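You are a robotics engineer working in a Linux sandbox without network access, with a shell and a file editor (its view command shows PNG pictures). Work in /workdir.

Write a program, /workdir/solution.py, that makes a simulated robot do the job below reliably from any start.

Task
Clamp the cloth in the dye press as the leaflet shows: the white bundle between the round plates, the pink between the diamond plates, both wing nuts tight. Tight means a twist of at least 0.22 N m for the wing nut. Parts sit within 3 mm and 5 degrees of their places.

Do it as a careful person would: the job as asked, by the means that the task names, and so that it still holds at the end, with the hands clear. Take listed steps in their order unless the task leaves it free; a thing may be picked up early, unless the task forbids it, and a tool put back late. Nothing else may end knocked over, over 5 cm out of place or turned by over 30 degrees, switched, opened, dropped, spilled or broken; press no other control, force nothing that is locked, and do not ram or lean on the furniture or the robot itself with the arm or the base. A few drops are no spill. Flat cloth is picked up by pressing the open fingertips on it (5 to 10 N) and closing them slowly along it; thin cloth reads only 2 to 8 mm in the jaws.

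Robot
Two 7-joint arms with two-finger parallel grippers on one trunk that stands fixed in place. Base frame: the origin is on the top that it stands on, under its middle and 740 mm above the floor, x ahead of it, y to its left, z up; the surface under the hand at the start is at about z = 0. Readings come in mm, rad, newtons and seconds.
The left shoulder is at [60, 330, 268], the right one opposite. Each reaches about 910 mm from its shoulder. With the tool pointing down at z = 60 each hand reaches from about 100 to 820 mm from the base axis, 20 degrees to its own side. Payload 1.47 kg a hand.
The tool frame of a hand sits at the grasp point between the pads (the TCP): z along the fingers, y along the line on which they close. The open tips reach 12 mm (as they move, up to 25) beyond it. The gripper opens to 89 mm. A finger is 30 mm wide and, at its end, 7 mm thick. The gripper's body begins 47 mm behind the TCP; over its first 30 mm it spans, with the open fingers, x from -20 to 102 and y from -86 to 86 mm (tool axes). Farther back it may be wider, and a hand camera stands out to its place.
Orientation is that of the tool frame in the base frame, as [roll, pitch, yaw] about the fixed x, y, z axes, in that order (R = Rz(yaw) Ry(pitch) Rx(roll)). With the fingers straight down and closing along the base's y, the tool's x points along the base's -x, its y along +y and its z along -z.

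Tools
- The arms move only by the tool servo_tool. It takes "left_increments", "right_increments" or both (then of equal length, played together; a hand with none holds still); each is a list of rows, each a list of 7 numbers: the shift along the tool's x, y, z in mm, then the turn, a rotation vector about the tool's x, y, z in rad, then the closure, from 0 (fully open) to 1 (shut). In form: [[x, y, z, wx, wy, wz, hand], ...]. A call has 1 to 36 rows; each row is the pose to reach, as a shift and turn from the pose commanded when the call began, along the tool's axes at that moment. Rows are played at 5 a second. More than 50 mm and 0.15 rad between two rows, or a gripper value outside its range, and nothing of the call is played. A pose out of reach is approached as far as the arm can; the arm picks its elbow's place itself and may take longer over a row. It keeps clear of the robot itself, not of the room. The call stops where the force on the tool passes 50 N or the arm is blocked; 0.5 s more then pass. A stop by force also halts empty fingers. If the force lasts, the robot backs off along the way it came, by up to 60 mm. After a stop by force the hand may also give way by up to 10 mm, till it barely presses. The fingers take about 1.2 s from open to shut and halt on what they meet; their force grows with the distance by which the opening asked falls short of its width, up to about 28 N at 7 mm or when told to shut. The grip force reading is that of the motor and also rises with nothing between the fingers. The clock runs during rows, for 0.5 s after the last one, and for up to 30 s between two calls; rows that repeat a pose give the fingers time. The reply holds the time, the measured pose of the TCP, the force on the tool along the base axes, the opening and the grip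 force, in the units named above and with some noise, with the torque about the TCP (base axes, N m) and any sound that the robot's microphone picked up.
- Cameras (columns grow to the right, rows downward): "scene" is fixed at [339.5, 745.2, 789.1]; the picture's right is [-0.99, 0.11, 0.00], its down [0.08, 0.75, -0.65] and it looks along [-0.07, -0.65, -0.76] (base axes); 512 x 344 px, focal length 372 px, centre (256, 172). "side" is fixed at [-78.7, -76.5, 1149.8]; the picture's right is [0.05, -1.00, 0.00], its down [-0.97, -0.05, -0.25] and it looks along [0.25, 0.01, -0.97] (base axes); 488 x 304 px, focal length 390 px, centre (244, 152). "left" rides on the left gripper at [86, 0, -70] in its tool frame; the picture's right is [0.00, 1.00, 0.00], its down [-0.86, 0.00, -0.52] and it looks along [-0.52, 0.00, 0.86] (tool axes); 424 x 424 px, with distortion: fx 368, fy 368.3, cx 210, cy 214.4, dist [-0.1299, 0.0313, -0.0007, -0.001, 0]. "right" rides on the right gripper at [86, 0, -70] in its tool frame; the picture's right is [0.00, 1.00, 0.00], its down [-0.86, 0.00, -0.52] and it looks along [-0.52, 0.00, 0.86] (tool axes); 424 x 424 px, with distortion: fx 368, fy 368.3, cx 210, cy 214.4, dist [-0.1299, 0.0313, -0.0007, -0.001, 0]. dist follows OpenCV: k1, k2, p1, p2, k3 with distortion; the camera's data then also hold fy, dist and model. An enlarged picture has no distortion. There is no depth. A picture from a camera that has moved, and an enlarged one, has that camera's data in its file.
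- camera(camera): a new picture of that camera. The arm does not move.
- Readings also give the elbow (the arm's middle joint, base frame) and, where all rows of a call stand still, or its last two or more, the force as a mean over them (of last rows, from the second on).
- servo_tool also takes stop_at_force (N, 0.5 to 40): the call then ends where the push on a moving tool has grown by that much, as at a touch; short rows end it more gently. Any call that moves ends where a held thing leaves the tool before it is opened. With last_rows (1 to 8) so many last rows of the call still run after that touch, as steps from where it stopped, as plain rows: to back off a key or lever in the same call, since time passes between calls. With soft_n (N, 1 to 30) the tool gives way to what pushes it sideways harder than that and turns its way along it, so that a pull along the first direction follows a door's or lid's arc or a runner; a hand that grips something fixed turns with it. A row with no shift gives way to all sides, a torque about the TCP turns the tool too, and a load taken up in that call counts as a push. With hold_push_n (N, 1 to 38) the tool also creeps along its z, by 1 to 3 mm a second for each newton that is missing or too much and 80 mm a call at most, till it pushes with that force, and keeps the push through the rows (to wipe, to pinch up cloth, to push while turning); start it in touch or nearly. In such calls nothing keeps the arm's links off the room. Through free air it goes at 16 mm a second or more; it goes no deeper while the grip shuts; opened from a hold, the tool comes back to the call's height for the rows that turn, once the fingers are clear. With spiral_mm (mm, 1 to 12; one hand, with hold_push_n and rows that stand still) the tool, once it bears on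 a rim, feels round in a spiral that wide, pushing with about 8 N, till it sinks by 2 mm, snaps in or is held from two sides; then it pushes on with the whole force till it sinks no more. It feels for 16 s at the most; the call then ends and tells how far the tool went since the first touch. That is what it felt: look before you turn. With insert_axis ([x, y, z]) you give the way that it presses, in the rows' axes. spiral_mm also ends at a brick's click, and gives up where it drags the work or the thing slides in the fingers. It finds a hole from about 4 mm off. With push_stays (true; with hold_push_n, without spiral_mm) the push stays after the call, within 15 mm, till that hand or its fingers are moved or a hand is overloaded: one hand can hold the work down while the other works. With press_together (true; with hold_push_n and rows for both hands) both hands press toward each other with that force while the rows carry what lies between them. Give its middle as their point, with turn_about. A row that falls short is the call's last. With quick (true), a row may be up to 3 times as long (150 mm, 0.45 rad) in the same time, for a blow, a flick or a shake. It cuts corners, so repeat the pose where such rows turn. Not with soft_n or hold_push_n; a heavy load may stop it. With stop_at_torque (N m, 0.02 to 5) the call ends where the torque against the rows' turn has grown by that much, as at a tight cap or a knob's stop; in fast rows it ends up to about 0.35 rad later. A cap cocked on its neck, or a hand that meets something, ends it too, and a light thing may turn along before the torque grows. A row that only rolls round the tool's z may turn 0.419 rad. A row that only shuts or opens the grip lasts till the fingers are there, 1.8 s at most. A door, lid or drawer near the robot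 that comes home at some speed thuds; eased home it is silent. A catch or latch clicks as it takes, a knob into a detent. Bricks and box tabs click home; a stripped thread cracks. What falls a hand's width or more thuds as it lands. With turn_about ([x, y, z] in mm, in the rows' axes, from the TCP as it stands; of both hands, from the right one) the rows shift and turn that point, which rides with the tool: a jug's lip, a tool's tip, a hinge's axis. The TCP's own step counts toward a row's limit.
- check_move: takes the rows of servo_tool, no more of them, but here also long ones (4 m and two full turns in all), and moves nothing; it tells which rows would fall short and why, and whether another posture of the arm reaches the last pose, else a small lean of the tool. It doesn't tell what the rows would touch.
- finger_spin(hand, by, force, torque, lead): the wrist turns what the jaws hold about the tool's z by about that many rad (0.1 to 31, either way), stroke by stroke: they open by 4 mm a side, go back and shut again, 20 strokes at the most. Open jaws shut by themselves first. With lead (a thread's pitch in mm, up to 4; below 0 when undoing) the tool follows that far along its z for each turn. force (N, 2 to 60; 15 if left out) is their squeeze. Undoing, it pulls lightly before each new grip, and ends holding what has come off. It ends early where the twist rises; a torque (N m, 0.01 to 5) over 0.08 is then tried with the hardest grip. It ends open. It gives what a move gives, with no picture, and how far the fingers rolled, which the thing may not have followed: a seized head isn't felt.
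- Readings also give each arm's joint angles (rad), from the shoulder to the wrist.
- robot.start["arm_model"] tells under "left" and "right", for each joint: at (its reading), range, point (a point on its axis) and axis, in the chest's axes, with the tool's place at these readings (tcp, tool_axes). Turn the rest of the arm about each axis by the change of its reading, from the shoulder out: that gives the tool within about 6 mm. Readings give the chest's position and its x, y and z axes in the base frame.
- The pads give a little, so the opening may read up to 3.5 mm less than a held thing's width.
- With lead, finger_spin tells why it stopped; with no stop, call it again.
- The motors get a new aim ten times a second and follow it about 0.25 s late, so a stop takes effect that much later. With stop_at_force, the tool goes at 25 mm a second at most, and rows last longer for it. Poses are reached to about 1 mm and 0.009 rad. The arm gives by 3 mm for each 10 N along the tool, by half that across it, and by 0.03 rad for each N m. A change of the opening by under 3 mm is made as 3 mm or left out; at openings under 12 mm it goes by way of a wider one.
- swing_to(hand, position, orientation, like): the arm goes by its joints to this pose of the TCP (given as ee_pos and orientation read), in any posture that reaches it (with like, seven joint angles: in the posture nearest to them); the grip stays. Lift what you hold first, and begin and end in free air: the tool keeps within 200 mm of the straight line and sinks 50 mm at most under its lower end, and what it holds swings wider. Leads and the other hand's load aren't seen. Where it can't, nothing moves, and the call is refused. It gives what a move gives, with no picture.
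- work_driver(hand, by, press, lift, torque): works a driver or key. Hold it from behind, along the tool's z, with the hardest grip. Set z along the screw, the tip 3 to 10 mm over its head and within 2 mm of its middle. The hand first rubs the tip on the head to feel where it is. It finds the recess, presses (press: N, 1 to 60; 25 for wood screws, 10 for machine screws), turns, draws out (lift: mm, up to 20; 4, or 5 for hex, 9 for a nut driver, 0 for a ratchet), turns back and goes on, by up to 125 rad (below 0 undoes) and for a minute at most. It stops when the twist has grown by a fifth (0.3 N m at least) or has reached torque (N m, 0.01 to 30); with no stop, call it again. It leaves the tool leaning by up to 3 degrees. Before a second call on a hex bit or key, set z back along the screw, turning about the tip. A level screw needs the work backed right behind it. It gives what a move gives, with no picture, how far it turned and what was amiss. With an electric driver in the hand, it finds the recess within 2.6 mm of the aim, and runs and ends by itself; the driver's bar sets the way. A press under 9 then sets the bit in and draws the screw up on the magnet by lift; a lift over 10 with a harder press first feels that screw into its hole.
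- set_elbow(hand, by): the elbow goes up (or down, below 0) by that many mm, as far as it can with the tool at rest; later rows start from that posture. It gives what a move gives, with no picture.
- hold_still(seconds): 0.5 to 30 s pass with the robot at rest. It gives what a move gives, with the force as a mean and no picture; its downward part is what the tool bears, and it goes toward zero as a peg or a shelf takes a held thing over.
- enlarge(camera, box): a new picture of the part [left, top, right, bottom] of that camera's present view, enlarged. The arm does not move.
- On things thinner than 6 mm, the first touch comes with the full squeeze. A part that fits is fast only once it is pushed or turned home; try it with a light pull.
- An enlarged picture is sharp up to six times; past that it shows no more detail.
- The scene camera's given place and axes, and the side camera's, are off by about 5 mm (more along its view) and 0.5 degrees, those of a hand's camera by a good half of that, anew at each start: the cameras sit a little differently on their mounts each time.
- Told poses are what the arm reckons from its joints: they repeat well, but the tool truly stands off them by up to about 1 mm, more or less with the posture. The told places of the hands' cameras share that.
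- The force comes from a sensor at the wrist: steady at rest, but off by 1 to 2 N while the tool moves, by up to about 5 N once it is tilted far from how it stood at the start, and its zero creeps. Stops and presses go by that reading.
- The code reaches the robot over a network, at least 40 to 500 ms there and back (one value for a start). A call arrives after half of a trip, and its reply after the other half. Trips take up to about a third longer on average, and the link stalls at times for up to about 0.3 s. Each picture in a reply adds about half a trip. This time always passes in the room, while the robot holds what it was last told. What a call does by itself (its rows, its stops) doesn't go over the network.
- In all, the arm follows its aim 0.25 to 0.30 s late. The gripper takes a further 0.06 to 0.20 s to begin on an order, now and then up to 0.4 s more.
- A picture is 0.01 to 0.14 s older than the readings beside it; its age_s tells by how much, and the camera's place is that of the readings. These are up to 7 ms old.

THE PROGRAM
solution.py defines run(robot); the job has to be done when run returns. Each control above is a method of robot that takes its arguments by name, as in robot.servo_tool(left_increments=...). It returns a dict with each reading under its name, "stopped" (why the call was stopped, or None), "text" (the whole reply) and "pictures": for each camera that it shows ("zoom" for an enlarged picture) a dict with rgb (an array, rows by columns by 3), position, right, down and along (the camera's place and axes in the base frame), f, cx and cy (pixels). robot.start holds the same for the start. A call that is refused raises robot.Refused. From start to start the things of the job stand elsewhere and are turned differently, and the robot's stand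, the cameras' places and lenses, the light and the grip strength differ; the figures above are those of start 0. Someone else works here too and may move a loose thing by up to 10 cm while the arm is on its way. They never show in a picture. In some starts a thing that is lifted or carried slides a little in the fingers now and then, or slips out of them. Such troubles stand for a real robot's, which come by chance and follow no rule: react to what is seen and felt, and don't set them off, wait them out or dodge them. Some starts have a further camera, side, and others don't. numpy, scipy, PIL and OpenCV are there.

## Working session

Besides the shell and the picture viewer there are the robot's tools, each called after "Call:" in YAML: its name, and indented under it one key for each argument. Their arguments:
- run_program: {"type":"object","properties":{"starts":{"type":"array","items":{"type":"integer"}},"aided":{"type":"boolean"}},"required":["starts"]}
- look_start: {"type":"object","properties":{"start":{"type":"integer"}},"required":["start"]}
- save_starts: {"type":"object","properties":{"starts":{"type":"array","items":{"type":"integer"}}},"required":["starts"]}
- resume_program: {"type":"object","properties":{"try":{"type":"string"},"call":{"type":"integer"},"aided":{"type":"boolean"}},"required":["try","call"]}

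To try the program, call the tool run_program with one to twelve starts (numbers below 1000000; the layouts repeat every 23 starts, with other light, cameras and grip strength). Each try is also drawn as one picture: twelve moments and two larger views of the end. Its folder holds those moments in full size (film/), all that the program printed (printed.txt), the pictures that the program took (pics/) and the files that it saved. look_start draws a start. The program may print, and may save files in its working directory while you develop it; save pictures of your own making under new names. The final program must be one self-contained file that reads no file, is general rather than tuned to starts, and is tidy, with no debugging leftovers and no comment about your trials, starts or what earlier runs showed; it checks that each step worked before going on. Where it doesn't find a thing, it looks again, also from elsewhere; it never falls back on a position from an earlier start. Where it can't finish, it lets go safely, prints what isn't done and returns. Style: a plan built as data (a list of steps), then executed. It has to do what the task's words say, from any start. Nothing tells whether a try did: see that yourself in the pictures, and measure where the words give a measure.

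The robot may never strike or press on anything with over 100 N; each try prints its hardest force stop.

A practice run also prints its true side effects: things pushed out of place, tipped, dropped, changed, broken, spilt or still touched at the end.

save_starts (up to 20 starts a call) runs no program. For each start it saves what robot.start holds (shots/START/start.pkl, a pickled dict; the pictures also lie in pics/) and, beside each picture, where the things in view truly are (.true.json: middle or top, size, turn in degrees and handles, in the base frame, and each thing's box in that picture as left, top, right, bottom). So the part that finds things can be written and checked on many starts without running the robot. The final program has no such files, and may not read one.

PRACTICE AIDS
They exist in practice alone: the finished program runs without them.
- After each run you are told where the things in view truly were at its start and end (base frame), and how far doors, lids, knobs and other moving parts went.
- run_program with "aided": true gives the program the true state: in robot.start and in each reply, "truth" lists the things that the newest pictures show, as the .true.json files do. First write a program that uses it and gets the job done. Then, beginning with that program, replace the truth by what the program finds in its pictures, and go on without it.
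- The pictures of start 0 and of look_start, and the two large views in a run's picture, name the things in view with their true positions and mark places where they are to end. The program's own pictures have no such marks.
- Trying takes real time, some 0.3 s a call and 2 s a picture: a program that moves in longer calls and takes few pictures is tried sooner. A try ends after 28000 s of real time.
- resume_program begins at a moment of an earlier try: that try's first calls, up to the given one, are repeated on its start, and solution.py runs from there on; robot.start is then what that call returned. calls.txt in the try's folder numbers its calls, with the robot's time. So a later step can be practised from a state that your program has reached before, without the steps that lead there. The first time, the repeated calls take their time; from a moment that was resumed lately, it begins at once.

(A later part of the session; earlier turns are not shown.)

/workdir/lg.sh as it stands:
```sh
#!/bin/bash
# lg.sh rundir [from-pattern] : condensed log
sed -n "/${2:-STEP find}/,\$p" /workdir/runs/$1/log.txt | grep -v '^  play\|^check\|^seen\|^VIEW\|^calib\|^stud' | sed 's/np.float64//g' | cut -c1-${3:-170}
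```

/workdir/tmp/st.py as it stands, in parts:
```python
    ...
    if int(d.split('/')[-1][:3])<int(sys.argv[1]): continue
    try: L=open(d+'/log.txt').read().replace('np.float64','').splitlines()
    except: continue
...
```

Call:
run_program:
  starts: [18,23,30,10,19,9,11,1,2,3,8,21]

```text
start 18: the program ran to its end; ended at 1450 s after 834 calls; force stops 0; side effects: none; picture: runs/021_start18/film.png
truly, at the start (base frame, mm): dye press base middle [94.0, -163.0, 59.0], turned 74.0 degrees; round plate middle [172.0, 45.0, 5.0], turned -80.0 degrees; white cloth bundle middle [236.0, 228.0, 9.0], turned -68.0 degrees; round plate middle [346.0, 126.0, 5.0], turned -102.0 degrees; diamond plate middle [214.0, -320.0, 5.0], turned -84.0 degrees; pink cloth bundle middle [280.0, -508.0, 9.0], turned -51.0 degrees; diamond plate middle [312.0, -353.0, 5.0], turned -90.0 degrees; clamp bar middle [430.0, 18.0, 6.0], turned 86.0 degrees; thick washer middle [339.0, -120.0, 4.0], turned 48.0 degrees; thick washer middle [304.0, -183.0, 4.0], turned 167.0 degrees; wing nut middle [225.0, -180.0, 8.0], turned 128.0 degrees; wing nut middle [283.0, -64.0, 10.0], turned 40.0 degrees; sealed dye tub middle [515.0, -480.0, 42.0], turned -74.0 degrees; sealed dye tub middle [355.0, -650.0, 42.0], turned -83.0 degrees; leaflet middle [578.0, -184.0, 133.0], turned -90.0 degrees; sealed dye tub middle [605.0, -650.0, 42.0], turned -65.0 degrees
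truly, at the end (base frame, mm): dye press base middle [107.0, -124.0, 59.0], turned 72.0 degrees; round plate middle [106.0, -124.0, 42.0], turned -108.0 degrees; white cloth bundle middle [107.0, -124.0, 29.0], turned 73.0 degrees; round plate middle [107.0, -124.0, 16.0], turned -107.0 degrees; diamond plate middle [107.0, -124.0, 78.0], turned -108.0 degrees; pink cloth bundle middle [107.0, -125.0, 65.0], turned 72.0 degrees; diamond plate middle [107.0, -124.0, 51.0], turned 72.0 degrees; clamp bar middle [107.0, -124.0, 89.0], turned 72.0 degrees; thick washer middle [127.0, -60.0, 99.0], turned 86.0 degrees; thick washer middle [86.0, -189.0, 99.0], turned -95.0 degrees; wing nut middle [127.0, -59.0, 113.0], turned 33.0 degrees; wing nut middle [86.0, -189.0, 113.0], turned 94.0 degrees; sealed dye tub middle [355.0, -650.0, 42.0], turned -83.0 degrees
find the press and room to work round it: the round plate slipped out of the fingers
white bundle: the white bundle does not sit in its place
leave the press where it stood: the studs of the press are not to be seen

start 23: the program ran to its end; ended at 1269 s after 770 calls; force stops 0; side effects: none; picture: runs/021_start23/film.png
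truly, at the start (base frame, mm): dye press base middle [158.0, -34.0, 59.0], turned -1.0 degrees; round plate middle [160.0, 230.0, 5.0], turned -86.0 degrees; white cloth bundle middle [367.0, 402.0, 9.0], turned 84.0 degrees; round plate middle [325.0, 234.0, 5.0], turned -106.0 degrees; diamond plate middle [183.0, -239.0, 5.0], turned -118.0 degrees; pink cloth bundle middle [241.0, -487.0, 9.0], turned 155.0 degrees; diamond plate middle [318.0, -196.0, 5.0], turned -84.0 degrees; clamp bar middle [414.0, -95.0, 6.0], turned 95.0 degrees; thick washer middle [387.0, -259.0, 4.0], turned -83.0 degrees; thick washer middle [130.0, -115.0, 4.0], turned 117.0 degrees; wing nut middle [345.0, 73.0, 10.0], turned 13.0 degrees; wing nut middle [233.0, 87.0, 8.0], turned 45.0 degrees; leaflet middle [595.0, 24.0, 133.0], turned -89.0 degrees; sealed dye tub middle [515.0, -380.0, 42.0], turned -74.0 degrees; sealed dye tub middle [515.0, 380.0, 42.0], turned -101.0 degrees; sealed dye tub middle [355.0, -550.0, 42.0], turned -83.0 degrees
truly, at the end (base frame, mm): dye press base middle [178.0, -35.0, 59.0], turned -2.0 degrees; round plate middle [178.0, -34.0, 42.0], turned -2.0 degrees; white cloth bundle middle [180.0, -35.0, 29.0], turned -2.0 degrees; round plate middle [179.0, -35.0, 15.0], turned 179.0 degrees; diamond plate middle [179.0, -36.0, 78.0], turned 178.0 degrees; pink cloth bundle middle [177.0, -35.0, 65.0], turned 178.0 degrees; diamond plate middle [178.0, -35.0, 51.0], turned -2.0 degrees; clamp bar middle [179.0, -35.0, 89.0], turned -2.0 degrees; thick washer middle [247.0, -36.0, 99.0], turned -44.0 degrees; thick washer middle [111.0, -32.0, 99.0], turned 92.0 degrees; wing nut middle [110.0, -33.0, 113.0], turned 119.0 degrees; wing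 nut middle [246.0, -37.0, 113.0], turned 101.0 degrees; sealed dye tub middle [355.0, -550.0, 42.0], turned -83.0 degrees; sealed dye tub middle [355.0, 550.0, 42.0], turned -110.0 degrees

start 30: the program ran to its end; ended at 1314 s after 805 calls; force stops 0; side effects: none; picture: runs/021_start30/film.png
truly, at the start (base frame, mm): dye press base middle [222.0, 207.0, 59.0], turned 94.0 degrees; round plate middle [198.0, 415.0, 5.0], turned -102.0 degrees; white cloth bundle middle [352.0, 595.0, 9.0], turned -89.0 degrees; round plate middle [321.0, 420.0, 5.0], turned -90.0 degrees; diamond plate middle [127.0, -24.0, 5.0], turned -81.0 degrees; pink cloth bundle middle [185.0, -190.0, 9.0], turned 169.0 degrees; diamond plate middle [280.0, -3.0, 5.0], turned -79.0 degrees; clamp bar middle [410.0, -8.0, 6.0], turned 87.0 degrees; thick washer middle [446.0, 348.0, 4.0], turned -84.0 degrees; thick washer middle [406.0, 212.0, 4.0], turned 118.0 degrees; wing nut middle [300.0, 284.0, 8.0], turned 100.0 degrees; wing nut middle [312.0, 123.0, 10.0], turned 13.0 degrees; leaflet middle [588.0, 153.0, 133.0], turned -94.0 degrees; sealed dye tub middle [515.0, 580.0, 42.0], turned -101.0 degrees; sealed dye tub middle [515.0, -180.0, 42.0], turned -74.0 degrees; sealed dye tub middle [355.0, 750.0, 42.0], turned -110.0 degrees
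truly, at the end (base frame, mm): dye press base middle [226.0, 167.0, 59.0], turned 95.0 degrees; round plate middle [227.0, 166.0, 42.0], turned 95.0 degrees; white cloth bundle middle [227.0, 168.0, 29.0], turned 94.0 degrees; round plate middle [227.0, 166.0, 16.0], turned 95.0 degrees; diamond plate middle [226.0, 166.0, 78.0], turned -86.0 degrees; pink cloth bundle middle [227.0, 167.0, 65.0], turned 94.0 degrees; diamond plate middle [227.0, 167.0, 51.0], turned -86.0 degrees; clamp bar middle [225.0, 166.0, 89.0], turned 95.0 degrees; thick washer middle [221.0, 235.0, 99.0], turned -130.0 degrees; thick washer middle [231.0, 99.0, 99.0], turned 89.0 degrees; wing nut middle [221.0, 234.0, 113.0], turned -123.0 degrees; wing nut middle [232.0, 99.0, 113.0], turned -27.0 degrees; sealed dye tub middle [355.0, 750.0, 42.0], turned -110.0 degrees; sealed dye tub middle [515.0, 580.0, 42.0], turned -101.0 degrees

start 10: the program ran to its end; ended at 144 s after 105 calls; force stops 0; side effects: none; picture: runs/021_start10/film.png
truly, at the start (base frame, mm): dye press base middle [178.0, -147.0, 59.0], turned -176.0 degrees; round plate middle [144.0, 14.0, 5.0], turned -67.0 degrees; white cloth bundle middle [208.0, 204.0, 9.0], turned 23.0 degrees; round plate middle [269.0, 7.0, 5.0], turned -72.0 degrees; diamond plate middle [171.0, -348.0, 5.0], turned -70.0 degrees; pink cloth bundle middle [183.0, -499.0, 9.0], turned -52.0 degrees; diamond plate middle [284.0, -401.0, 5.0], turned -95.0 degrees; clamp bar middle [407.0, -345.0, 6.0], turned 117.0 degrees; thick washer middle [311.0, -109.0, 4.0], turned 68.0 degrees; thick washer middle [391.0, 55.0, 4.0], turned 28.0 degrees; wing nut middle [397.0, -203.0, 10.0], turned 16.0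 degrees; wing nut middle [315.0, -183.0, 8.0], turned 144.0 degrees; sealed dye tub middle [515.0, 180.0, 42.0], turned -101.0 degrees; leaflet middle [589.0, -173.0, 133.0], turned -87.0 degrees; sealed dye tub middle [515.0, -580.0, 42.0], turned -74.0 degrees; sealed dye tub middle [355.0, -750.0, 42.0], turned -83.0 degrees
truly, at the end (base frame, mm): dye press base middle [178.0, -147.0, 59.0], turned -176.0 degrees; round plate middle [144.0, 14.0, 5.0], turned -67.0 degrees; white cloth bundle middle [208.0, 204.0, 9.0], turned 23.0 degrees; round plate middle [269.0, 7.0, 5.0], turned -72.0 degrees; diamond plate middle [171.0, -348.0, 5.0], turned -70.0 degrees; pink cloth bundle middle [183.0, -499.0, 9.0], turned -52.0 degrees; diamond plate middle [284.0, -401.0, 5.0], turned -95.0 degrees; clamp bar middle [407.0, -345.0, 6.0], turned 117.0 degrees; thick washer middle [311.0, -109.0, 4.0], turned 68.0 degrees; thick washer middle [391.0, 55.0, 4.0], turned 28.0 degrees; wing nut middle [397.0, -203.0, 10.0], turned 16.0 degrees; wing nut middle [315.0, -183.0, 8.0], turned 144.0 degrees; sealed dye tub middle [355.0, -750.0, 42.0], turned -83.0 degrees; wound wool ball middle [335.0, 770.0, 32.0], turned 60.0 degrees; sealed dye tub middle [515.0, -580.0, 42.0], turned -74.0 degrees
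find the press and room to work round it: neither hand can slide the press
find the press and room to work round it: neither hand can slide the press
find the press and room to work round it: neither hand can slide the press
find the press and room to work round it: neither hand can slide the press
Not done: find the press and room to work round it; first round plate; white bundle; second round plate; first diamond plate; pink bundle; second diamond plate; clamp bar; first washer; second washer; put on the first wing nut; put on the second wing nut; run the first wing nut down; run the second wing nut down; tighten the first wing nut; tighten the second wing nut; leave the press where it stood; move the hands clear

start 19: the program ran to its end; ended at 1102 s after 744 calls; force stops 0; side effects: none; picture: runs/021_start19/film.png
truly, at the start (base frame, mm): dye press base middle [234.0, -192.0, 59.0], turned -88.0 degrees; round plate middle [178.0, 13.0, 5.0], turned -85.0 degrees; white cloth bundle middle [241.0, 200.0, 9.0], turned -119.0 degrees; round plate middle [255.0, 24.0, 5.0], turned -92.0 degrees; diamond plate middle [176.0, -439.0, 5.0], turned -77.0 degrees; pink cloth bundle middle [128.0, -588.0, 9.0], turned -91.0 degrees; diamond plate middle [289.0, -421.0, 5.0], turned -108.0 degrees; clamp bar middle [89.0, -179.0, 6.0], turned 108.0 degrees; thick washer middle [350.0, -263.0, 4.0], turned 157.0 degrees; thick washer middle [318.0, -45.0, 4.0], turned 85.0 degrees; wing nut middle [356.0, -131.0, 10.0], turned 16.0 degrees; wing nut middle [335.0, -313.0, 10.0], turned 5.0 degrees; sealed dye tub middle [515.0, -580.0, 42.0], turned -74.0 degrees; sealed dye tub middle [355.0, -750.0, 42.0], turned -83.0 degrees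; leaflet middle [527.0, -288.0, 133.0], turned -88.0 degrees; sealed dye tub middle [515.0, 180.0, 42.0], turned -101.0 degrees
truly, at the end (base frame, mm): dye press base middle [235.0, -193.0, 59.0], turned -91.0 degrees; round plate middle [235.0, -193.0, 42.0], turned -90.0 degrees; white cloth bundle middle [235.0, -193.0, 29.0], turned -90.0 degrees; round plate middle [235.0, -192.0, 16.0], turned -91.0 degrees; diamond plate middle [234.0, -193.0, 78.0], turned -91.0 degrees; pink cloth bundle middle [238.0, -193.0, 65.0], turned 87.0 degrees; diamond plate middle [235.0, -192.0, 51.0], turned 90.0 degrees; clamp bar middle [235.0, -193.0, 89.0], turned -91.0 degrees; thick washer middle [235.0, -125.0, 99.0], turned -176.0 degrees; thick washer middle [234.0, -260.0, 99.0], turned 5.0 degrees; wing nut middle [235.0, -125.0, 113.0], turned -27.0 degrees; wing nut middle [234.0, -261.0, 113.0], turned 67.0 degrees; sealed dye tub middle [355.0, -750.0, 42.0], turned -83.0 degrees; sealed dye tub middle [515.0, -580.0, 42.0], turned -74.0 degrees
second diamond plate: the diamond plate slipped out of the fingers

start 9: the program ran to its end; ended at 1009 s after 725 calls; force stops 0; side effects: none; picture: runs/021_start9/film.png
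truly, at the start (base frame, mm): dye press base middle [145.0, 10.0, 59.0], turned 114.0 degrees; round plate middle [173.0, 233.0, 5.0], turned -97.0 degrees; white cloth bundle middle [353.0, 421.0, 9.0], turned -74.0 degrees; round plate middle [408.0, 191.0, 5.0], turned -59.0 degrees; diamond plate middle [117.0, -191.0, 5.0], turned -98.0 degrees; pink cloth bundle middle [262.0, -448.0, 9.0], turned -89.0 degrees; diamond plate middle [232.0, -227.0, 5.0], turned -80.0 degrees; clamp bar middle [405.0, 3.0, 6.0], turned -75.0 degrees; thick washer middle [442.0, -193.0, 4.0], turned -97.0 degrees; thick washer middle [395.0, -134.0, 4.0], turned -97.0 degrees; wing nut middle [253.0, 83.0, 8.0], turned -95.0 degrees; wing nut middle [277.0, -58.0, 10.0], turned 28.0 degrees; leaflet middle [597.0, -95.0, 133.0], turned -87.0 degrees; sealed dye tub middle [515.0, -380.0, 42.0], turned -74.0 degrees; sealed dye tub middle [515.0, 380.0, 42.0], turned -101.0 degrees; sealed dye tub middle [355.0, -550.0, 42.0], turned -83.0 degrees
truly, at the end (base frame, mm): dye press base middle [155.0, -11.0, 59.0], turned 114.0 degrees; round plate middle [155.0, -11.0, 42.0], turned -66.0 degrees; white cloth bundle middle [155.0, -11.0, 29.0], turned 114.0 degrees; round plate middle [155.0, -12.0, 15.0], turned -66.0 degrees; diamond plate middle [155.0, -11.0, 78.0], turned 114.0 degrees; pink cloth bundle middle [155.0, -12.0, 65.0], turned 114.0 degrees; diamond plate middle [154.0, -11.0, 51.0], turned -66.0 degrees; clamp bar middle [155.0, -10.0, 89.0], turned -65.0 degrees; thick washer middle [127.0, 52.0, 99.0], turned -43.0 degrees; thick washer middle [183.0, -72.0, 99.0], turned -33.0 degrees; wing nut middle [263.0, 31.0, 8.0], turned 86.0 degrees; wing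 nut middle [183.0, -73.0, 120.0], turned 69.0 degrees; sealed dye tub middle [355.0, -550.0, 42.0], turned -83.0 degrees; sealed dye tub middle [355.0, 550.0, 42.0], turned -110.0 degrees; wound wool ball middle [335.0, 970.0, 32.0], turned 60.0 degrees
put on the second wing nut: the fingers missed the wing nut
put on the second wing nut: the fingers missed the wing nut
put on the second wing nut: the fingers missed the wing nut
put on the second wing nut: the fingers missed the wing nut
Not done: put on the second wing nut; run the first wing nut down; run the second wing nut down; tighten the first wing nut; tighten the second wing nut; leave the press where it stood; move the hands clear

start 11: the program ran to its end; ended at 923 s after 660 calls; force stops 0; side effects: none; picture: runs/021_start11/film.png
truly, at the start (base frame, mm): dye press base middle [159.0, 69.0, 59.0], turned 7.0 degrees; round plate middle [173.0, 260.0, 5.0], turned -68.0 degrees; white cloth bundle middle [262.0, 434.0, 9.0], turned -177.0 degrees; round plate middle [287.0, 304.0, 5.0], turned -97.0 degrees; diamond plate middle [138.0, -120.0, 5.0], turned -128.0 degrees; pink cloth bundle middle [248.0, -334.0, 9.0], turned 162.0 degrees; diamond plate middle [300.0, -133.0, 5.0], turned -95.0 degrees; clamp bar middle [420.0, 165.0, 6.0], turned 96.0 degrees; thick washer middle [388.0, 336.0, 4.0], turned -54.0 degrees; thick washer middle [367.0, -99.0, 4.0], turned 74.0 degrees; wing nut middle [329.0, 110.0, 10.0], turned 22.0 degrees; wing nut middle [370.0, 7.0, 10.0], turned 22.0 degrees; leaflet middle [583.0, 44.0, 133.0], turned -94.0 degrees; sealed dye tub middle [515.0, -280.0, 42.0], turned -74.0 degrees; sealed dye tub middle [515.0, 480.0,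 42.0], turned -101.0 degrees; sealed dye tub middle [355.0, -450.0, 42.0], turned -83.0 degrees
truly, at the end (base frame, mm): dye press base middle [159.0, 68.0, 59.0], turned 7.0 degrees; round plate middle [158.0, 68.0, 42.0], turned 7.0 degrees; white cloth bundle middle [158.0, 68.0, 29.0], turned -173.0 degrees; round plate middle [158.0, 68.0, 16.0], turned -173.0 degrees; diamond plate middle [159.0, 68.0, 78.0], turned -173.0 degrees; pink cloth bundle middle [159.0, 68.0, 65.0], turned -173.0 degrees; diamond plate middle [159.0, 69.0, 51.0], turned 7.0 degrees; clamp bar middle [159.0, 69.0, 89.0], turned -173.0 degrees; thick washer middle [225.0, 77.0, 99.0], turned -128.0 degrees; thick washer middle [91.0, 61.0, 99.0], turned 34.0 degrees; wing nut middle [226.0, 77.0, 113.0], turned -130.0 degrees; wing nut middle [91.0, 60.0, 113.0], turned -82.0 degrees; sealed dye tub middle [355.0, 650.0, 42.0], turned -110.0 degrees; sealed dye tub middle [355.0, -450.0, 42.0], turned -83.0 degrees

start 1: the program ran to its end; ended at 1332 s after 811 calls; force stops 0; side effects: none; picture: runs/021_start1/film.png
truly, at the start (base frame, mm): dye press base middle [219.0, 7.0, 59.0], turned -96.0 degrees; round plate middle [111.0, 118.0, 5.0], turned -93.0 degrees; white cloth bundle middle [346.0, 341.0, 9.0], turned -129.0 degrees; round plate middle [218.0, 233.0, 5.0], turned -86.0 degrees; diamond plate middle [188.0, -251.0, 5.0], turned -63.0 degrees; pink cloth bundle middle [162.0, -420.0, 9.0], turned 30.0 degrees; diamond plate middle [344.0, -219.0, 5.0], turned -88.0 degrees; clamp bar middle [383.0, 40.0, 6.0], turned -80.0 degrees; thick washer middle [436.0, -118.0, 4.0], turned -41.0 degrees; thick washer middle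 [118.0, -45.0, 4.0], turned -116.0 degrees; wing nut middle [308.0, 134.0, 10.0], turned 22.0 degrees; wing nut middle [330.0, -92.0, 8.0], turned 62.0 degrees; leaflet middle [601.0, 65.0, 133.0], turned -94.0 degrees; sealed dye tub middle [515.0, 380.0, 42.0], turned -101.0 degrees; sealed dye tub middle [515.0, -380.0, 42.0], turned -74.0 degrees
truly, at the end (base frame, mm): dye press base middle [219.0, 7.0, 59.0], turned -96.0 degrees; round plate middle [220.0, 7.0, 42.0], turned -96.0 degrees; white cloth bundle middle [219.0, 8.0, 29.0], turned 85.0 degrees; round plate middle [220.0, 6.0, 16.0], turned -96.0 degrees; diamond plate middle [218.0, 6.0, 78.0], turned 84.0 degrees; pink cloth bundle middle [218.0, 6.0, 65.0], turned -96.0 degrees; diamond plate middle [219.0, 7.0, 51.0], turned -96.0 degrees; clamp bar middle [218.0, 7.0, 89.0], turned -96.0 degrees; thick washer middle [211.0, -60.0, 99.0], turned -5.0 degrees; thick washer middle [225.0, 74.0, 99.0], turned -179.0 degrees; wing nut middle [212.0, -61.0, 113.0], turned 61.0 degrees; wing nut middle [226.0, 74.0, 113.0], turned 177.0 degrees; sealed dye tub middle [355.0, 550.0, 42.0], turned -110.0 degrees; sealed dye tub middle [355.0, -550.0, 42.0], turned -83.0 degrees; wound wool ball middle [335.0, 970.0, 32.0], turned 60.0 degrees
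first diamond plate: the fingers met something above the diamond plate

start 2: the program ran to its end; ended at 1205 s after 751 calls; force stops 0; side effects: none; picture: runs/021_start2/film.png
truly, at the start (base frame, mm): dye press base middle [209.0, 91.0, 59.0], turned -82.0 degrees; round plate middle [183.0, 356.0, 5.0], turned -76.0 degrees; white cloth bundle middle [368.0, 468.0, 9.0], turned -15.0 degrees; round plate middle [420.0, 269.0, 5.0], turned 105.0 degrees; diamond plate middle [131.0, -121.0, 5.0], turned -65.0 degrees; pink cloth bundle middle [325.0, -336.0, 9.0], turned -146.0 degrees; diamond plate middle [282.0, -157.0, 5.0], turned -70.0 degrees; clamp bar middle [421.0, -87.0, 6.0], turned -77.0 degrees; thick washer middle [74.0, 110.0, 4.0], turned -70.0 degrees; thick washer middle [438.0, 105.0, 4.0], turned -66.0 degrees; wing nut middle [349.0, 102.0, 8.0], turned -2.0 degrees; wing nut middle [313.0, 19.0, 8.0], turned -70.0 degrees; leaflet middle [598.0, 116.0, 133.0], turned -87.0 degrees; sealed dye tub middle [515.0, 480.0, 42.0], turned -101.0 degrees; sealed dye tub middle [515.0, -280.0, 42.0], turned -74.0 degrees
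truly, at the end (base frame, mm): dye press base middle [209.0, 90.0, 59.0], turned -84.0 degrees; round plate middle [208.0, 90.0, 42.0], turned 96.0 degrees; white cloth bundle middle [209.0, 91.0, 29.0], turned -84.0 degrees; round plate middle [209.0, 90.0, 16.0], turned 95.0 degrees; diamond plate middle [208.0, 90.0, 78.0], turned -84.0 degrees; pink cloth bundle middle [209.0, 90.0, 65.0], turned -84.0 degrees; diamond plate middle [209.0, 90.0, 51.0], turned -84.0 degrees; clamp bar middle [209.0, 90.0, 89.0], turned -85.0 degrees; thick washer middle [214.0, 23.0, 99.0], turned -49.0 degrees; thick washer middle [202.0, 158.0, 99.0], turned -37.0 degrees; wing nut middle [215.0, 23.0, 113.0], turned 73.0 degrees; wing nut middle [202.0, 158.0, 113.0], turned 1.0 degrees; sealed dye tub middle [355.0, 650.0, 42.0], turned -110.0 degrees; sealed dye tub middle [355.0, -450.0, 42.0], turned -83.0 degrees

start 3: the program ran to its end; ended at 1050 s after 836 calls; force stops 0; side effects: none; picture: runs/021_start3/film.png
truly, at the start (base frame, mm): dye press base middle [216.0, 1.0, 59.0], turned -98.0 degrees; round plate middle [222.0, 221.0, 5.0], turned -89.0 degrees; white cloth bundle middle [380.0, 350.0, 9.0], turned 179.0 degrees; round plate middle [295.0, 215.0, 5.0], turned -90.0 degrees; diamond plate middle [164.0, -208.0, 5.0], turned -100.0 degrees; pink cloth bundle middle [386.0, -432.0, 9.0], turned 90.0 degrees; diamond plate middle [393.0, -135.0, 5.0], turned -90.0 degrees; clamp bar middle [419.0, 207.0, 6.0], turned -100.0 degrees; thick washer middle [123.0, 249.0, 4.0], turned 106.0 degrees; thick washer middle [431.0, 88.0, 4.0], turned -28.0 degrees; wing nut middle [347.0, 99.0, 8.0], turned -21.0 degrees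; wing nut middle [337.0, -19.0, 10.0], turned 26.0 degrees; leaflet middle [597.0, -5.0, 133.0], turned -94.0 degrees; sealed dye tub middle [515.0, 380.0, 42.0], turned -101.0 degrees
truly, at the end (base frame, mm): dye press base middle [216.0, 1.0, 59.0], turned -98.0 degrees; round plate middle [216.0, 1.0, 42.0], turned -98.0 degrees; white cloth bundle middle [217.0, 1.0, 29.0], turned 82.0 degrees; round plate middle [217.0, 1.0, 15.0], turned -98.0 degrees; diamond plate middle [216.0, 1.0, 78.0], turned 82.0 degrees; pink cloth bundle middle [216.0, 0.0, 65.0], turned -98.0 degrees; diamond plate middle [216.0, 1.0, 51.0], turned -98.0 degrees; clamp bar middle [216.0, 1.0, 89.0], turned -98.0 degrees; thick washer middle [225.0, 67.0, 99.0], turned -2.0 degrees; thick washer middle [206.0, -67.0, 99.0], turned 6.0 degrees; wing nut middle [325.0, 127.0, 7.0], turned 70.0 degrees; wing nut middle [207.0, -67.0, 120.0], turned -76.0 degrees; sealed dye tub middle [355.0, 550.0, 42.0], turned -110.0 degrees; sealed dye tub middle [355.0, -550.0, 42.0], turned -83.0 degrees
first round plate: the fingers missed the round plate
second washer: the fingers met something above the washer
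put on the second wing nut: the fingers missed the wing nut
put on the second wing nut: the fingers missed the wing nut
put on the second wing nut: no place to look from
put on the second wing nut: no place to look from
Not done: put on the second wing nut; run the first wing nut down; run the second wing nut down; tighten the first wing nut; tighten the second wing nut; leave the press where it stood; move the hands clear

start 8: the program ran to its end; ended at 365 s after 227 calls; force stops 0; side effects: none; picture: runs/021_start8/film.png
truly, at the start (base frame, mm): dye press base middle [156.0, 68.0, 59.0], turned -72.0 degrees; round plate middle [165.0, 287.0, 5.0], turned -93.0 degrees; white cloth bundle middle [162.0, 437.0, 9.0], turned -38.0 degrees; round plate middle [295.0, 268.0, 5.0], turned -102.0 degrees; diamond plate middle [106.0, -154.0, 5.0], turned -82.0 degrees; pink cloth bundle middle [302.0, -352.0, 9.0], turned -91.0 degrees; diamond plate middle [232.0, -177.0, 5.0], turned -102.0 degrees; clamp bar middle [335.0, -140.0, 6.0], turned 80.0 degrees; thick washer middle [340.0, 74.0, 4.0], turned -33.0 degrees; thick washer middle [267.0, 69.0, 4.0], turned 24.0 degrees; wing nut middle [311.0, 131.0, 10.0], turned 9.0 degrees; wing nut middle [271.0, 29.0, 10.0], turned 4.0 degrees; leaflet middle [526.0, -31.0, 133.0], turned -95.0 degrees; sealed dye tub middle [465.0, 430.0, 42.0], turned -101.0 degrees; sealed dye tub middle [465.0, -330.0, 42.0], turned -74.0 degrees
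truly, at the end (base frame, mm): dye press base middle [156.0, 68.0, 59.0], turned -72.0 degrees; round plate middle [165.0, 287.0, 5.0], turned -93.0 degrees; white cloth bundle middle [156.0, 67.0, 29.0], turned 108.0 degrees; round plate middle [157.0, 68.0, 16.0], turned -72.0 degrees; diamond plate middle [106.0, -154.0, 5.0], turned -82.0 degrees; pink cloth bundle middle [302.0, -352.0, 9.0], turned -91.0 degrees; diamond plate middle [232.0, -177.0, 5.0], turned -102.0 degrees; clamp bar middle [335.0, -140.0, 6.0], turned 80.0 degrees; thick washer middle [340.0, 74.0, 4.0], turned -33.0 degrees; thick washer middle [267.0, 69.0, 4.0], turned 24.0 degrees; wing nut middle [311.0, 131.0, 10.0], turned 9.0 degrees; wing nut middle [271.0, 29.0, 10.0], turned 4.0 degrees; sealed dye tub middle [305.0, 600.0, 42.0], turned -110.0 degrees; sealed dye tub middle [305.0, -500.0, 42.0], turned -83.0 degrees
second round plate: the round plate is out of reach
second round plate: the round plate is out of reach
second round plate: the round plate is out of reach
second round plate: the round plate is out of reach
Not done: second round plate; first diamond plate; pink bundle; second diamond plate; clamp bar; first washer; second washer; put on the first wing nut; put on the second wing nut; run the first wing nut down; run the second wing nut down; tighten the first wing nut; tighten the second wing nut; leave the press where it stood; move the hands clear

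start 21: the program ran to its end; ended at 481 s after 328 calls; force stops 0; side effects: none; picture: runs/021_start21/film.png
truly, at the start (base frame, mm): dye press base middle [196.0, -84.0, 59.0], turned -100.0 degrees; round plate middle [154.0, 126.0, 5.0], turned -106.0 degrees; white cloth bundle middle [224.0, 297.0, 9.0], turned -55.0 degrees; round plate middle [283.0, 132.0, 5.0], turned -90.0 degrees; diamond plate middle [169.0, -330.0, 5.0], turned -77.0 degrees; pink cloth bundle middle [196.0, -478.0, 9.0], turned -89.0 degrees; diamond plate middle [300.0, -328.0, 5.0], turned -94.0 degrees; clamp bar middle [416.0, -221.0, 6.0], turned 90.0 degrees; thick washer middle [381.0, 68.0, 4.0], turned -73.0 degrees; thick washer middle [307.0, -164.0, 4.0], turned -78.0 degrees; wing nut middle [336.0, 7.0, 8.0], turned 23.0 degrees; wing nut middle [318.0, -57.0, 10.0], turned -25.0 degrees; sealed dye tub middle [515.0, -480.0, 42.0], turned -74.0 degrees; leaflet middle [562.0, -109.0, 133.0], turned -95.0 degrees; sealed dye tub middle [515.0, 280.0, 42.0], turned -101.0 degrees; sealed dye tub middle [355.0, -650.0, 42.0], turned -83.0 degrees
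truly, at the end (base frame, mm): dye press base middle [196.0, -84.0, 59.0], turned -100.0 degrees; round plate middle [154.0, 126.0, 5.0], turned -106.0 degrees; white cloth bundle middle [196.0, -86.0, 29.0], turned 80.0 degrees; round plate middle [197.0, -85.0, 16.0], turned -100.0 degrees; diamond plate middle [169.0, -330.0, 5.0], turned -77.0 degrees; pink cloth bundle middle [196.0, -478.0, 9.0], turned -89.0 degrees; diamond plate middle [300.0, -328.0, 5.0], turned -94.0 degrees; clamp bar middle [416.0, -221.0, 6.0], turned 90.0 degrees; thick washer middle [381.0, 68.0, 4.0], turned -73.0 degrees; thick washer middle [307.0, -164.0, 4.0], turned -78.0 degrees; wing nut middle [336.0, 7.0, 8.0], turned 23.0 degrees; wing nut middle [318.0, -57.0, 10.0], turned -25.0 degrees; sealed dye tub middle [355.0, -650.0, 42.0], turned -83.0 degrees; sealed dye tub middle [355.0, 450.0, 42.0], turned -110.0 degrees
white bundle: the white bundle does not sit in its place
white bundle: the studs of the press are not to be seen
white bundle: the white bundle does not sit in its place
white bundle: the white bundle does not sit in its place
Not done: white bundle; second round plate; first diamond plate; pink bundle; second diamond plate; clamp bar; first washer; second washer; put on the first wing nut; put on the second wing nut; run the first wing nut down; run the second wing nut down; tighten the first wing nut; tighten the second wing nut; leave the press where it stood; move the hands clear
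```

```bash
cd /workdir; ./lg.sh 021_start21 'STEP white' 200 | head -60
```

```text
STEP white bundle 0 153.9 17 16:52:06
PICK right white bundle [224. 299.   9.] Grip(yaw=(-4.097660138556506), tilt=0.0, ahead=-4.0, by=1, rise=0.0)
recognise white bundle [222.97 296.83   0.  ] [ 0.12 -0.01  0.  ] 125.4 0.89 0.96
gripped 53.9 53.4 22.5 [0.7 0.  0.1]
INHAND white bundle [-2.08  0.01 23.75] change [ 2.17  0.04 -2.24] [0.    0.01  0.012] 0.79 [0.69 0.51]
LOWER white bundle left 2.96 entry -5.04
PRESS right 195.74 -84.55 79.95 135.9
INPLACE white bundle [-3.27 -0.73  0.  ] 0.7 1.97
TROUBLE the white bundle does not sit in its place
STEP white bundle 1 202.5 19 16:53:10
PRESS right 195.77 -84.5 79.97 135.99
INPLACE white bundle [-3.43 -0.72  0.  ] 0.7 1.97
STEP white bundle 0 206.6 19 16:53:17
PICK right white bundle [196. -88.  29.] Grip(yaw=(4.549353205297413), tilt=0.0, ahead=(-21.999999999999996), by=1, rise=0.0)
gripped 53.9 53.4 22.2 [0.3 0.  0.1]
SETDOWN [271.    99.05  25.26   4.19   0.  ]
PICK right white bundle [260.  80.   9.] Grip(yaw=(4.184347205349347), tilt=0.0, ahead=-4.0, by=1, rise=0.0)
recognise white bundle [260.25  81.38   0.  ] [0.03 0.19 0.  ] 59.9 0.82 0.95
gripped 53.9 53.4 22.6 [ 0.2 -0.2 -0.2]
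INHAND white bundle [-2.99 -0.47 24.93] change [ 0.71 -0.49 -1.28] [-0.    -0.012  0.001] 0.88 [0.83 0.63]
LOWER white bundle left 2.04 entry -5.96
TROUBLE the studs of the press are not to be seen
STEP white bundle 1 292.1 23 16:55:36
PRESS right 195.72 -84.53 79.98 135.97
INPLACE white bundle [-3.17 -0.71  0.  ] 0.4 1.97
STEP white bundle 0 296.2 23 16:55:41
PICK right white bundle [196. -88.  29.] Grip(yaw=(4.544395714804287), tilt=0.0, ahead=(-22.000000000000004), by=1, rise=0.0)
gripped 53.9 53.4 22.5 [0.7 0.  0. ]
SETDOWN [271.    99.05  25.26   4.19   0.  ]
PICK right white bundle [260.  80.   9.] Grip(yaw=(4.188395720410389), tilt=0.0, ahead=-4.0, by=1, rise=0.0)
recognise white bundle [260.98  80.46   0.  ] [-0.5 -1.3  0. ] 61.9 0.08 -0.03
  hunt white bundle [281.5 152.    9. ] [ 0.  0. 60.] 0.97 True
  hunt white bundle [281.5 152.    9. ] [ 0.  0. 60.] 0.97 True
  hunt white bundle [281.5 152.    9. ] [ 0.  0. 60.] 0.97 True
  hunt white bundle [281.5 152.    9. ] [ 0.  0. 60.] 0.97 True
PICK right white bundle [281. 152.   9.] Grip(yaw=(4.192893484518288), tilt=0.0, ahead=-4.0, by=1, rise=0.0)
recognise white bundle [281.97 153.     0.  ] [0.81 1.38 0.  ] 60.0 0.82 0.94
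gripped 53.9 53.4 27.7 [ 0.6  0.  -0.2]
INHAND white bundle [-3.64 -0.54 25.61] change [ 0.39 -0.51 -0.68] [-0.    -0.016  0.001] 0.91 [0.81 0.62]
LOWER white bundle left 1.83 entry -6.17
PRESS right 195.62 -84.48 79.97 135.9
INPLACE white bundle [-2.14  0.26  0.  ] 0.4 1.98
TROUBLE the white bundle does not sit in its place
STEP white bundle 1 401.9 29 16:58:28
PRESS right 195.99 -84.23 80.05 135.66
INPLACE white bundle [-2.26  0.22  0.  ] 0.5 1.97
STEP white bundle 0 406.1 29 16:58:34
PICK right white bundle [195. -87.  29.] Grip(yaw=(4.544385355216116), tilt=0.0, ahead=(-21.999999999999996), by=1, rise=0.0)
gripped 53.9 53.4 22.4 [0.9 0.5 0. ]
SETDOWN [271.    99.05  25.26   4.19   0.  ]
PICK right white bundle [260.  81.   9.] Grip(yaw=(4.1863813552329745), tilt=0.0, ahead=-4.0, by=1, rise=0.0)
recognise white bundle [261.15  82.11   0.  ] [ 0.07 -0.06  0.  ] 60.0 0.82 0.93
gripped 53.9 53.4 22.6 [ 0.7  0.  -0.3]
INHAND white bundle [-2.89 -0.52 25.17] change [ 0.62 -0.54 -1.13] [-0.    -0.012  0.005] 0.84 [0.8  0.62]
LOWER white bundle left 2.0 entry -6.0
PRESS right 195.4 -84.45 79.98 135.57
INPLACE white bundle [-2.77 -0.81  0.  ] 0.2 1.97
TROUBLE the white bundle does not sit in its place
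```

```bash
cd /workdir; ./lg.sh 021_start19 'STEP pink' 200 | sed '/STEP clamp/,$d'; grep AWK runs/021_start{19,10,8}/log.txt
```

```text
STEP pink bundle 0 293.9 23 16:55:41
PICK right pink bundle [ 129. -588.    9.] Grip(yaw=(1.5583813610857113), tilt=0.0, ahead=-4.0, by=1, rise=0.0)
recognise pink bundle [ 127.97 -588.81    0.  ] [-0.02 -0.05  0.  ] 89.0 0.82 0.88
gripped 54.0 53.4 23.1 [-0.3 -0.1  0.3]
INHAND pink bundle [-2.98  0.06 25.72] change [ 0.22  0.09 -0.9 ] [-0.    -0.008  0.001] 0.98 [0.99 0.66]
LOWER pink bundle left 1.08 entry -6.92
PRESS right 233.96 -192.13 92.11 136.15
INPLACE pink bundle [-0.18  0.24  0.  ] 0.3 1.83
STEP second diamond plate 0 338.3 24 16:56:54
PICK right diamond plate [ 176. -439.    4.] Grip(yaw=(-4.489025273404229), tilt=-0.45, ahead=(0.0), by=1, rise=0.0)
recognise diamond plate [ 176.38 -439.2     0.  ] [-0.14 -0.44  0.  ] 102.7 0.91 0.95
gripped 54.0 53.7 26.7 [-0.2  0.2  0.3]
SETDOWN [178.53  -2.28  28.24   4.19  -0.45]
TROUBLE the diamond plate slipped out of the fingers
STEP second diamond plate 1 364.2 26 16:57:37
PRESS right 234.04 -192.56 92.05 135.94
INPLACE second diamond plate [ 0.52 -1.09  0.  ] 1.6 0.32
  hunt diamond plate [215.8 100.3   4.5] [ 0.  0. 95.] 0.95 True
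  hunt diamond plate [215.5  99.8   4.5] [ 0.  0. 95.] 0.95 True
  hunt diamond plate [215.5  99.8   4.5] [ 0.  0. 95.] 0.95 True
  hunt diamond plate [215.8 100.3   4.5] [ 0.  0. 95.] 0.95 True
STEP pink bundle 0 391.6 28 16:58:18
PRESS right 234.14 -191.56 91.85 135.48
INPLACE pink bundle [-1.16 -0.21  0.  ] 0.5 1.97
STEP second diamond plate 0 396.2 28 16:58:27
PICK left diamond plate [216. 100.   4.] Grip(yaw=(-4.61865574301742), tilt=0.0, ahead=-4.0, by=1, rise=0.0)
recognise diamond plate [215.84 100.95   0.  ] [-0.44 -0.23  0.  ] 95.1 0.82 0.94
gripped 54.0 53.7 27.0 [ 0.5 -0.8 -0.3]
INHAND diamond plate [-3.95 -0.53 23.1 ] change [-0.01 -0.54 -0.69] [-0.    -0.01   0.002] 0.87 [0.91 0.57]
LOWER second diamond plate left 9.15 entry -34.85
LOWER second diamond plate left 9.15 entry -34.85
NOT IN -34.85
PRESS left 232.84 -191.7 92.06 136.12
INHAND diamond plate [-4.03 -0.51 23.06] change [-0.08  0.02 -0.04] [ 0.   -0.01 -0.  ] 0.86 [0.91 0.56]
LOWER second diamond plate left 0.26 entry -43.74
PRESS left 233.65 -191.82 92.03 135.95
INPLACE second diamond plate [-0.72 -0.34  0.  ] 0.4 1.79
runs/021_start19/log.txt:AWKWARD 0.9
runs/021_start10/log.txt:AWKWARD 1.21
runs/021_start10/log.txt:AWKWARD 1.22
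runs/021_start10/log.txt:AWKWARD 1.21
runs/021_start10/log.txt:AWKWARD 1.21
runs/021_start8/log.txt:AWKWARD 0.57
```

```bash
cd /workdir; pl(){ sed 's/np.float64//g' | tr -s ' ' | cut -c1-${1:-210}; }; sed -n '/INHAND white/,/TROUBLE/p' runs/021_start21/log.txt | head -18 | pl; echo; sed -n '/INHAND diamond plate .-3.95/,/STEP clamp/p' runs/021_start19/log.txt | pl 260; grep -B14 'TROUBLE the studs' runs/021_start21/log.txt | grep -v '^check' | pl 150
```

```text
INHAND white bundle [-2.08 0.01 23.75] change [ 2.17 0.04 -2.24] [0. 0.01 0.012] 0.79 [0.69 0.51]
stud [-0.05 -1.14 0. ] 0.63
 play r 191.0 3 [196.34 -82.71 168. 4.55 -0.01] err [ 0.2 -0.5 -0.1] F [ 0.8 -0.1 -0.7] M [0.01 0.12 0.01] gap 53.9 q7 0.408 
 play r 192.7 5 [196.34 -82.71 55.74 4.55 -0.01] err [ 0.1 0.1 -0.8] F [ 0.7 -0.1 -0.7] M [0.01 0.1 0.02] gap 53.9 q7 0.494 
 play r 195.1 2 [196.34 -82.71 47.74 4.55 -0.01] err [ 0.5 0.1 -0.5] F [ 0.7 -0.2 -0.6] M [0.03 0.1 0.01] gap 53.9 q7 0.504 {'stop_at_force': 4.0} 
 play r 196.6 8 [196.34 -82.71 38.74 4.55 -0.01] err [0.3 0.4 8. ] F [ 0.7 -0.3 -0.2] M [0.01 0.11 0.02] gap 53.9 q7 0.508 {'stop_at_force': 4.0} stopped in row 4 (right hand): the force on the tool changed by 
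LOWER white bundle left 2.96 entry -5.04
 play r 197.7 1 [196.6 -82.3 46.7 4.55 -0. ] err [0.1 0. 0. ] F [ 0.9 -0.1 -0.6] M [0.01 0.13 0.02] gap 66.0 q7 0.508 
 play r 199.7 6 [196.64 -82.03 168. 4.55 -0. ] err [-0.2 0.4 0.5] F [ 0.4 0.1 -0.4] M [-0.03 0.05 0.01] gap 66.0 q7 0.401 
check right [194.46 -94.84 200. 4.55 0. ] every row is in reach
 play r 201.3 1 [194.46 -94.84 200. 4.55 0. ] err [-0.1 0.2 0.4] F [ 0.5 -0.2 -0.8] M [0.02 0.07 0. ] gap 66.0 q7 0.384 
VIEW 19 right 202.5
stud [-0.45 0.5 0. ] 0.64
stud [-0.2 0.35 0. ] 0.86
PRESS right 195.74 -84.55 79.95 135.9
stud [ 0. -0.19 0. ] 0.84
INPLACE white bundle [-3.27 -0.73 0. ] 0.7 1.97
TROUBLE the white bundle does not sit in its place

INHAND diamond plate [-3.95 -0.53 23.1 ] change [-0.01 -0.54 -0.69] [-0. -0.01 0.002] 0.87 [0.91 0.57]
stud [-0.1 -0.54 0. ] 0.77
 play l 426.2 3 [ 233.62 -195.8 168. 1.61 0.01] err [ 0.6 1. -0.2] F [ 0.5 -0.8 -0.7] M [ 0.13 0.07 -0.02] gap 54.0 q7 -0.236 
 play l 427.5 3 [ 233.62 -195.8 145.15 1.61 0.01] err [0.5 1.3 0.1] F [ 0.5 -0.8 -0.7] M [ 0.12 0.08 -0.02] gap 54.0 q7 -0.23 
 play l 429.5 1 [ 233.31 -196.84 145.15 1.61 0.01] err [ 0.6 1. -0.4] F [ 0.4 -0.7 -0.8] M [ 0.1 0.05 -0.01] gap 54.0 q7 -0.229 
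 play l 431.5 1 [ 233.09 -197. 145.15 1.61 0.01] err [ 0.8 1.4 -0.5] F [ 0.3 -0.7 -0.8] M [ 0.11 0.04 -0.01] gap 54.0 q7 -0.229 
 play l 433.4 1 [ 232.86 -197.17 145.15 1.61 0.01] err [ 1. 1.6 -0.5] F [ 0.3 -0.8 -0.7] M [ 0.13 0.05 -0.02] gap 54.0 q7 -0.229 
 play l 435.9 9 [ 232.86 -197.17 135.15 1.61 0.01] err [ 0.4 1.5 -0.5] F [ 0.5 -0.9 -0.6] M [ 0.14 0.09 -0.01] gap 54.0 q7 -0.241 {'stop_at_force': 4.0} 
 play l 438.1 7 [ 232.86 -197.17 101.15 1.61 0.01] err [0.2 0.9 5.2] F [ 0.5 -0.3 0.4] M [ 0.12 0.1 -0.02] gap 54.0 q7 -0.234 {'stop_at_force': 4.0} stopped in row 7 (left hand): the force on the tool changed by as much as was asked; the c 
LOWER second diamond plate left 9.15 entry -34.85
 play l 439.3 2 [ 232.86 -197.17 101.15 1.61 0.01] err [0.3 0.8 5.2] F [ 0.5 -0.3 0. ] M [0.1 0.1 0. ] gap 54.0 q7 -0.232 {'stop_at_force': 4.0} stopped in row 2 (left hand): the force on the tool changed by as much as was asked; the c 
LOWER second diamond plate left 9.15 entry -34.85
NOT IN -34.85
 play l 442.3 8 [ 233.2 -196.4 168. 1.61 0.01] err [-0.2 -0.6 -1.3] F [ 0.4 -0.7 -0.7] M [ 0.11 0.05 -0.01] gap 54.0 q7 -0.239 
check left [ 223.05 -181.95 240. 2.4 0. ] every row is in reach
 play l 445.1 9 [ 223.05 -181.95 240. 2.4 0. ] err [-0.7 -0.3 -0.6] F [ 0.7 -0.9 -0.9] M [ 0.14 0.11 -0.01] gap 54.0 q7 0.545 
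VIEW 43 left 446.2
stud [-0.95 0.35 0. ] 0.84
stud [-1.45 0.45 0. ] 0.8
PRESS left 232.84 -191.7 92.06 136.12
check left [ 268.4 -193.85 168. 1.61 0.01] every row is in reach
check left [ 268.4 -193.85 168. 1.61 0.01] every row is in reach
 play l 449.2 9 [ 268.4 -193.85 168. 1.61 0.01] err [-0.4 -0.6 -0.4] F [ 0.3 -0.6 -0.8] M [ 0.09 0.05 -0.02] gap 54.0 q7 -0.283 
VIEW 44 left 450.3
INHAND diamond plate [-4.03 -0.51 23.06] change [-0.08 0.02 -0.04] [ 0. -0.01 -0. ] 0.86 [0.91 0.56]
stud [ 0.89 -0.29 0. ] 0.74
 play l 451.8 3 [ 233.33 -195.54 168. 1.61 0.02] err [-0.5 0. -0.5] F [ 0.4 -0.6 -0.4] M [ 0.08 0.07 -0.03] gap 54.0 q7 -0.222 
 play l 453.1 3 [ 233.33 -195.54 145.14 1.61 0.02] err [-0.4 -0.4 -0.6] F [ 0.4 -0.9 -0.6] M [ 0.13 0.05 -0.02] gap 54.0 q7 -0.216 
 play l 455.0 1 [ 233.68 -195.25 145.14 1.61 0.02] err [ 0.4 -0.7 -0.9] F [ 0.4 -1. -0.8] M [ 0.16 0.05 -0.02] gap 54.0 q7 -0.227 
 play l 457.0 1 [ 233.14 -194.88 145.14 1.61 0.02] err [-0.3 0.1 -0.2] F [ 0.5 -1. -0.7] M [ 0.14 0.08 -0.02] gap 54.0 q7 -0.225 
 play l 459.0 1 [ 233.49 -195.47 145.14 1.61 0.02] err [-0.9 -0.4 -0.6] F [ 0.5 -0.8 -0.7] M [ 0.12 0.08 -0.02] gap 54.0 q7 -0.215 
 play l 461.4 9 [ 233.49 -195.47 135.14 1.61 0.02] err [ 0.2 -0.2 -0.5] F [ 0.5 -1. -0.7] M [ 0.14 0.08 -0.02] gap 54.0 q7 -0.229 {'stop_at_force': 4.0} 
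 play l 463.5 7 [ 233.49 -195.47 101.14 1.61 0.02] err [-0.2 -0.2 -1.2] F [ 0.6 -0.8 -0.6] M [ 0.11 0.09 -0.02] gap 54.0 q7 -0.218 {'stop_at_force': 4.0} 
 play l 465.4 8 [ 233.49 -195.47 92.14 1.61 0.02] err [-0.1 -0.5 5.3] F [ 0.8 -0.8 0.2] M [ 0.14 0.12 -0.01] gap 54.0 q7 -0.218 {'stop_at_force': 4.0} stopped in row 6 (left hand): the force on the tool changed by as much as was asked; the c 
LOWER second diamond plate left 0.26 entry -43.74
 play l 466.8 1 [ 233.4 -196. 97.4 1.62 0.02] err [ 0. 0. -0.1] F [ 0.7 -1. -0.2] M [ 0.15 0.11 -0.01] gap 65.5 q7 -0.218 
 play l 468.4 4 [ 233.32 -194.38 168. 1.62 0.02] err [-0.2 0.8 -0.5] F [ 0.6 -0.7 -0.4] M [ 0.11 0.09 -0.01] gap 65.5 q7 -0.23 
check left [ 234.21 -201.98 240. 1.62 0. ] every row is in reach
 play l 469.9 2 [ 234.21 -201.98 240. 1.62 0. ] err [ 0.2 0.6 -0.2] F [ 0.6 -0.8 0. ] M [ 0.12 0.1 -0.01] gap 65.5 q7 -0.23 
VIEW 45 left 471.0
stud [-0.1 0.2 0. ] 0.84
stud [-0.05 0.15 0. ] 0.79
PRESS left 233.65 -191.82 92.03 135.95
INPLACE second diamond plate [-0.72 -0.34 0. ] 0.4 1.79
STEP clamp bar 0 471.0 30 17:00:29
VIEW 25 right 278.5
 play r 280.9 4 [194.29 -94.18 200. 4.54 0. ] err [-0.5 0.3 -0.9] F [ 1.3 0.2 -0.6] M [-0.04 0.19 0.01] gap 66.0 q7 0.361 
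VIEW 26 right 282.2
stud [-6.2 -6.15 0. ] 0.62
stud [-0.05 -0.2 0. ] 0.85
 play r 285.9 6 [200.42 -58.2 380. 4.54 0. ] err [ 0.5 0.6 -1.3] F [ 0.7 0.3 -0.9] M [-0.06 0.11 0.01] gap 66.0 q7 0.304 
VIEW 27 right 287.1
 play r 290.9 6 [194.44 -94.56 200. 4.54 0. ] err [-0.1 0.8 -0.2] F [ 0.4 -0.2 -0.7] M [0.02 0.07 0.02] gap 66.0 q7 0.361 
VIEW 28 right 292.1
stud [-6.25 -5.85 0. ] 0.61
stud [-0.35 0.15 0. ] 0.84
TROUBLE the studs of the press are not to be seen
```

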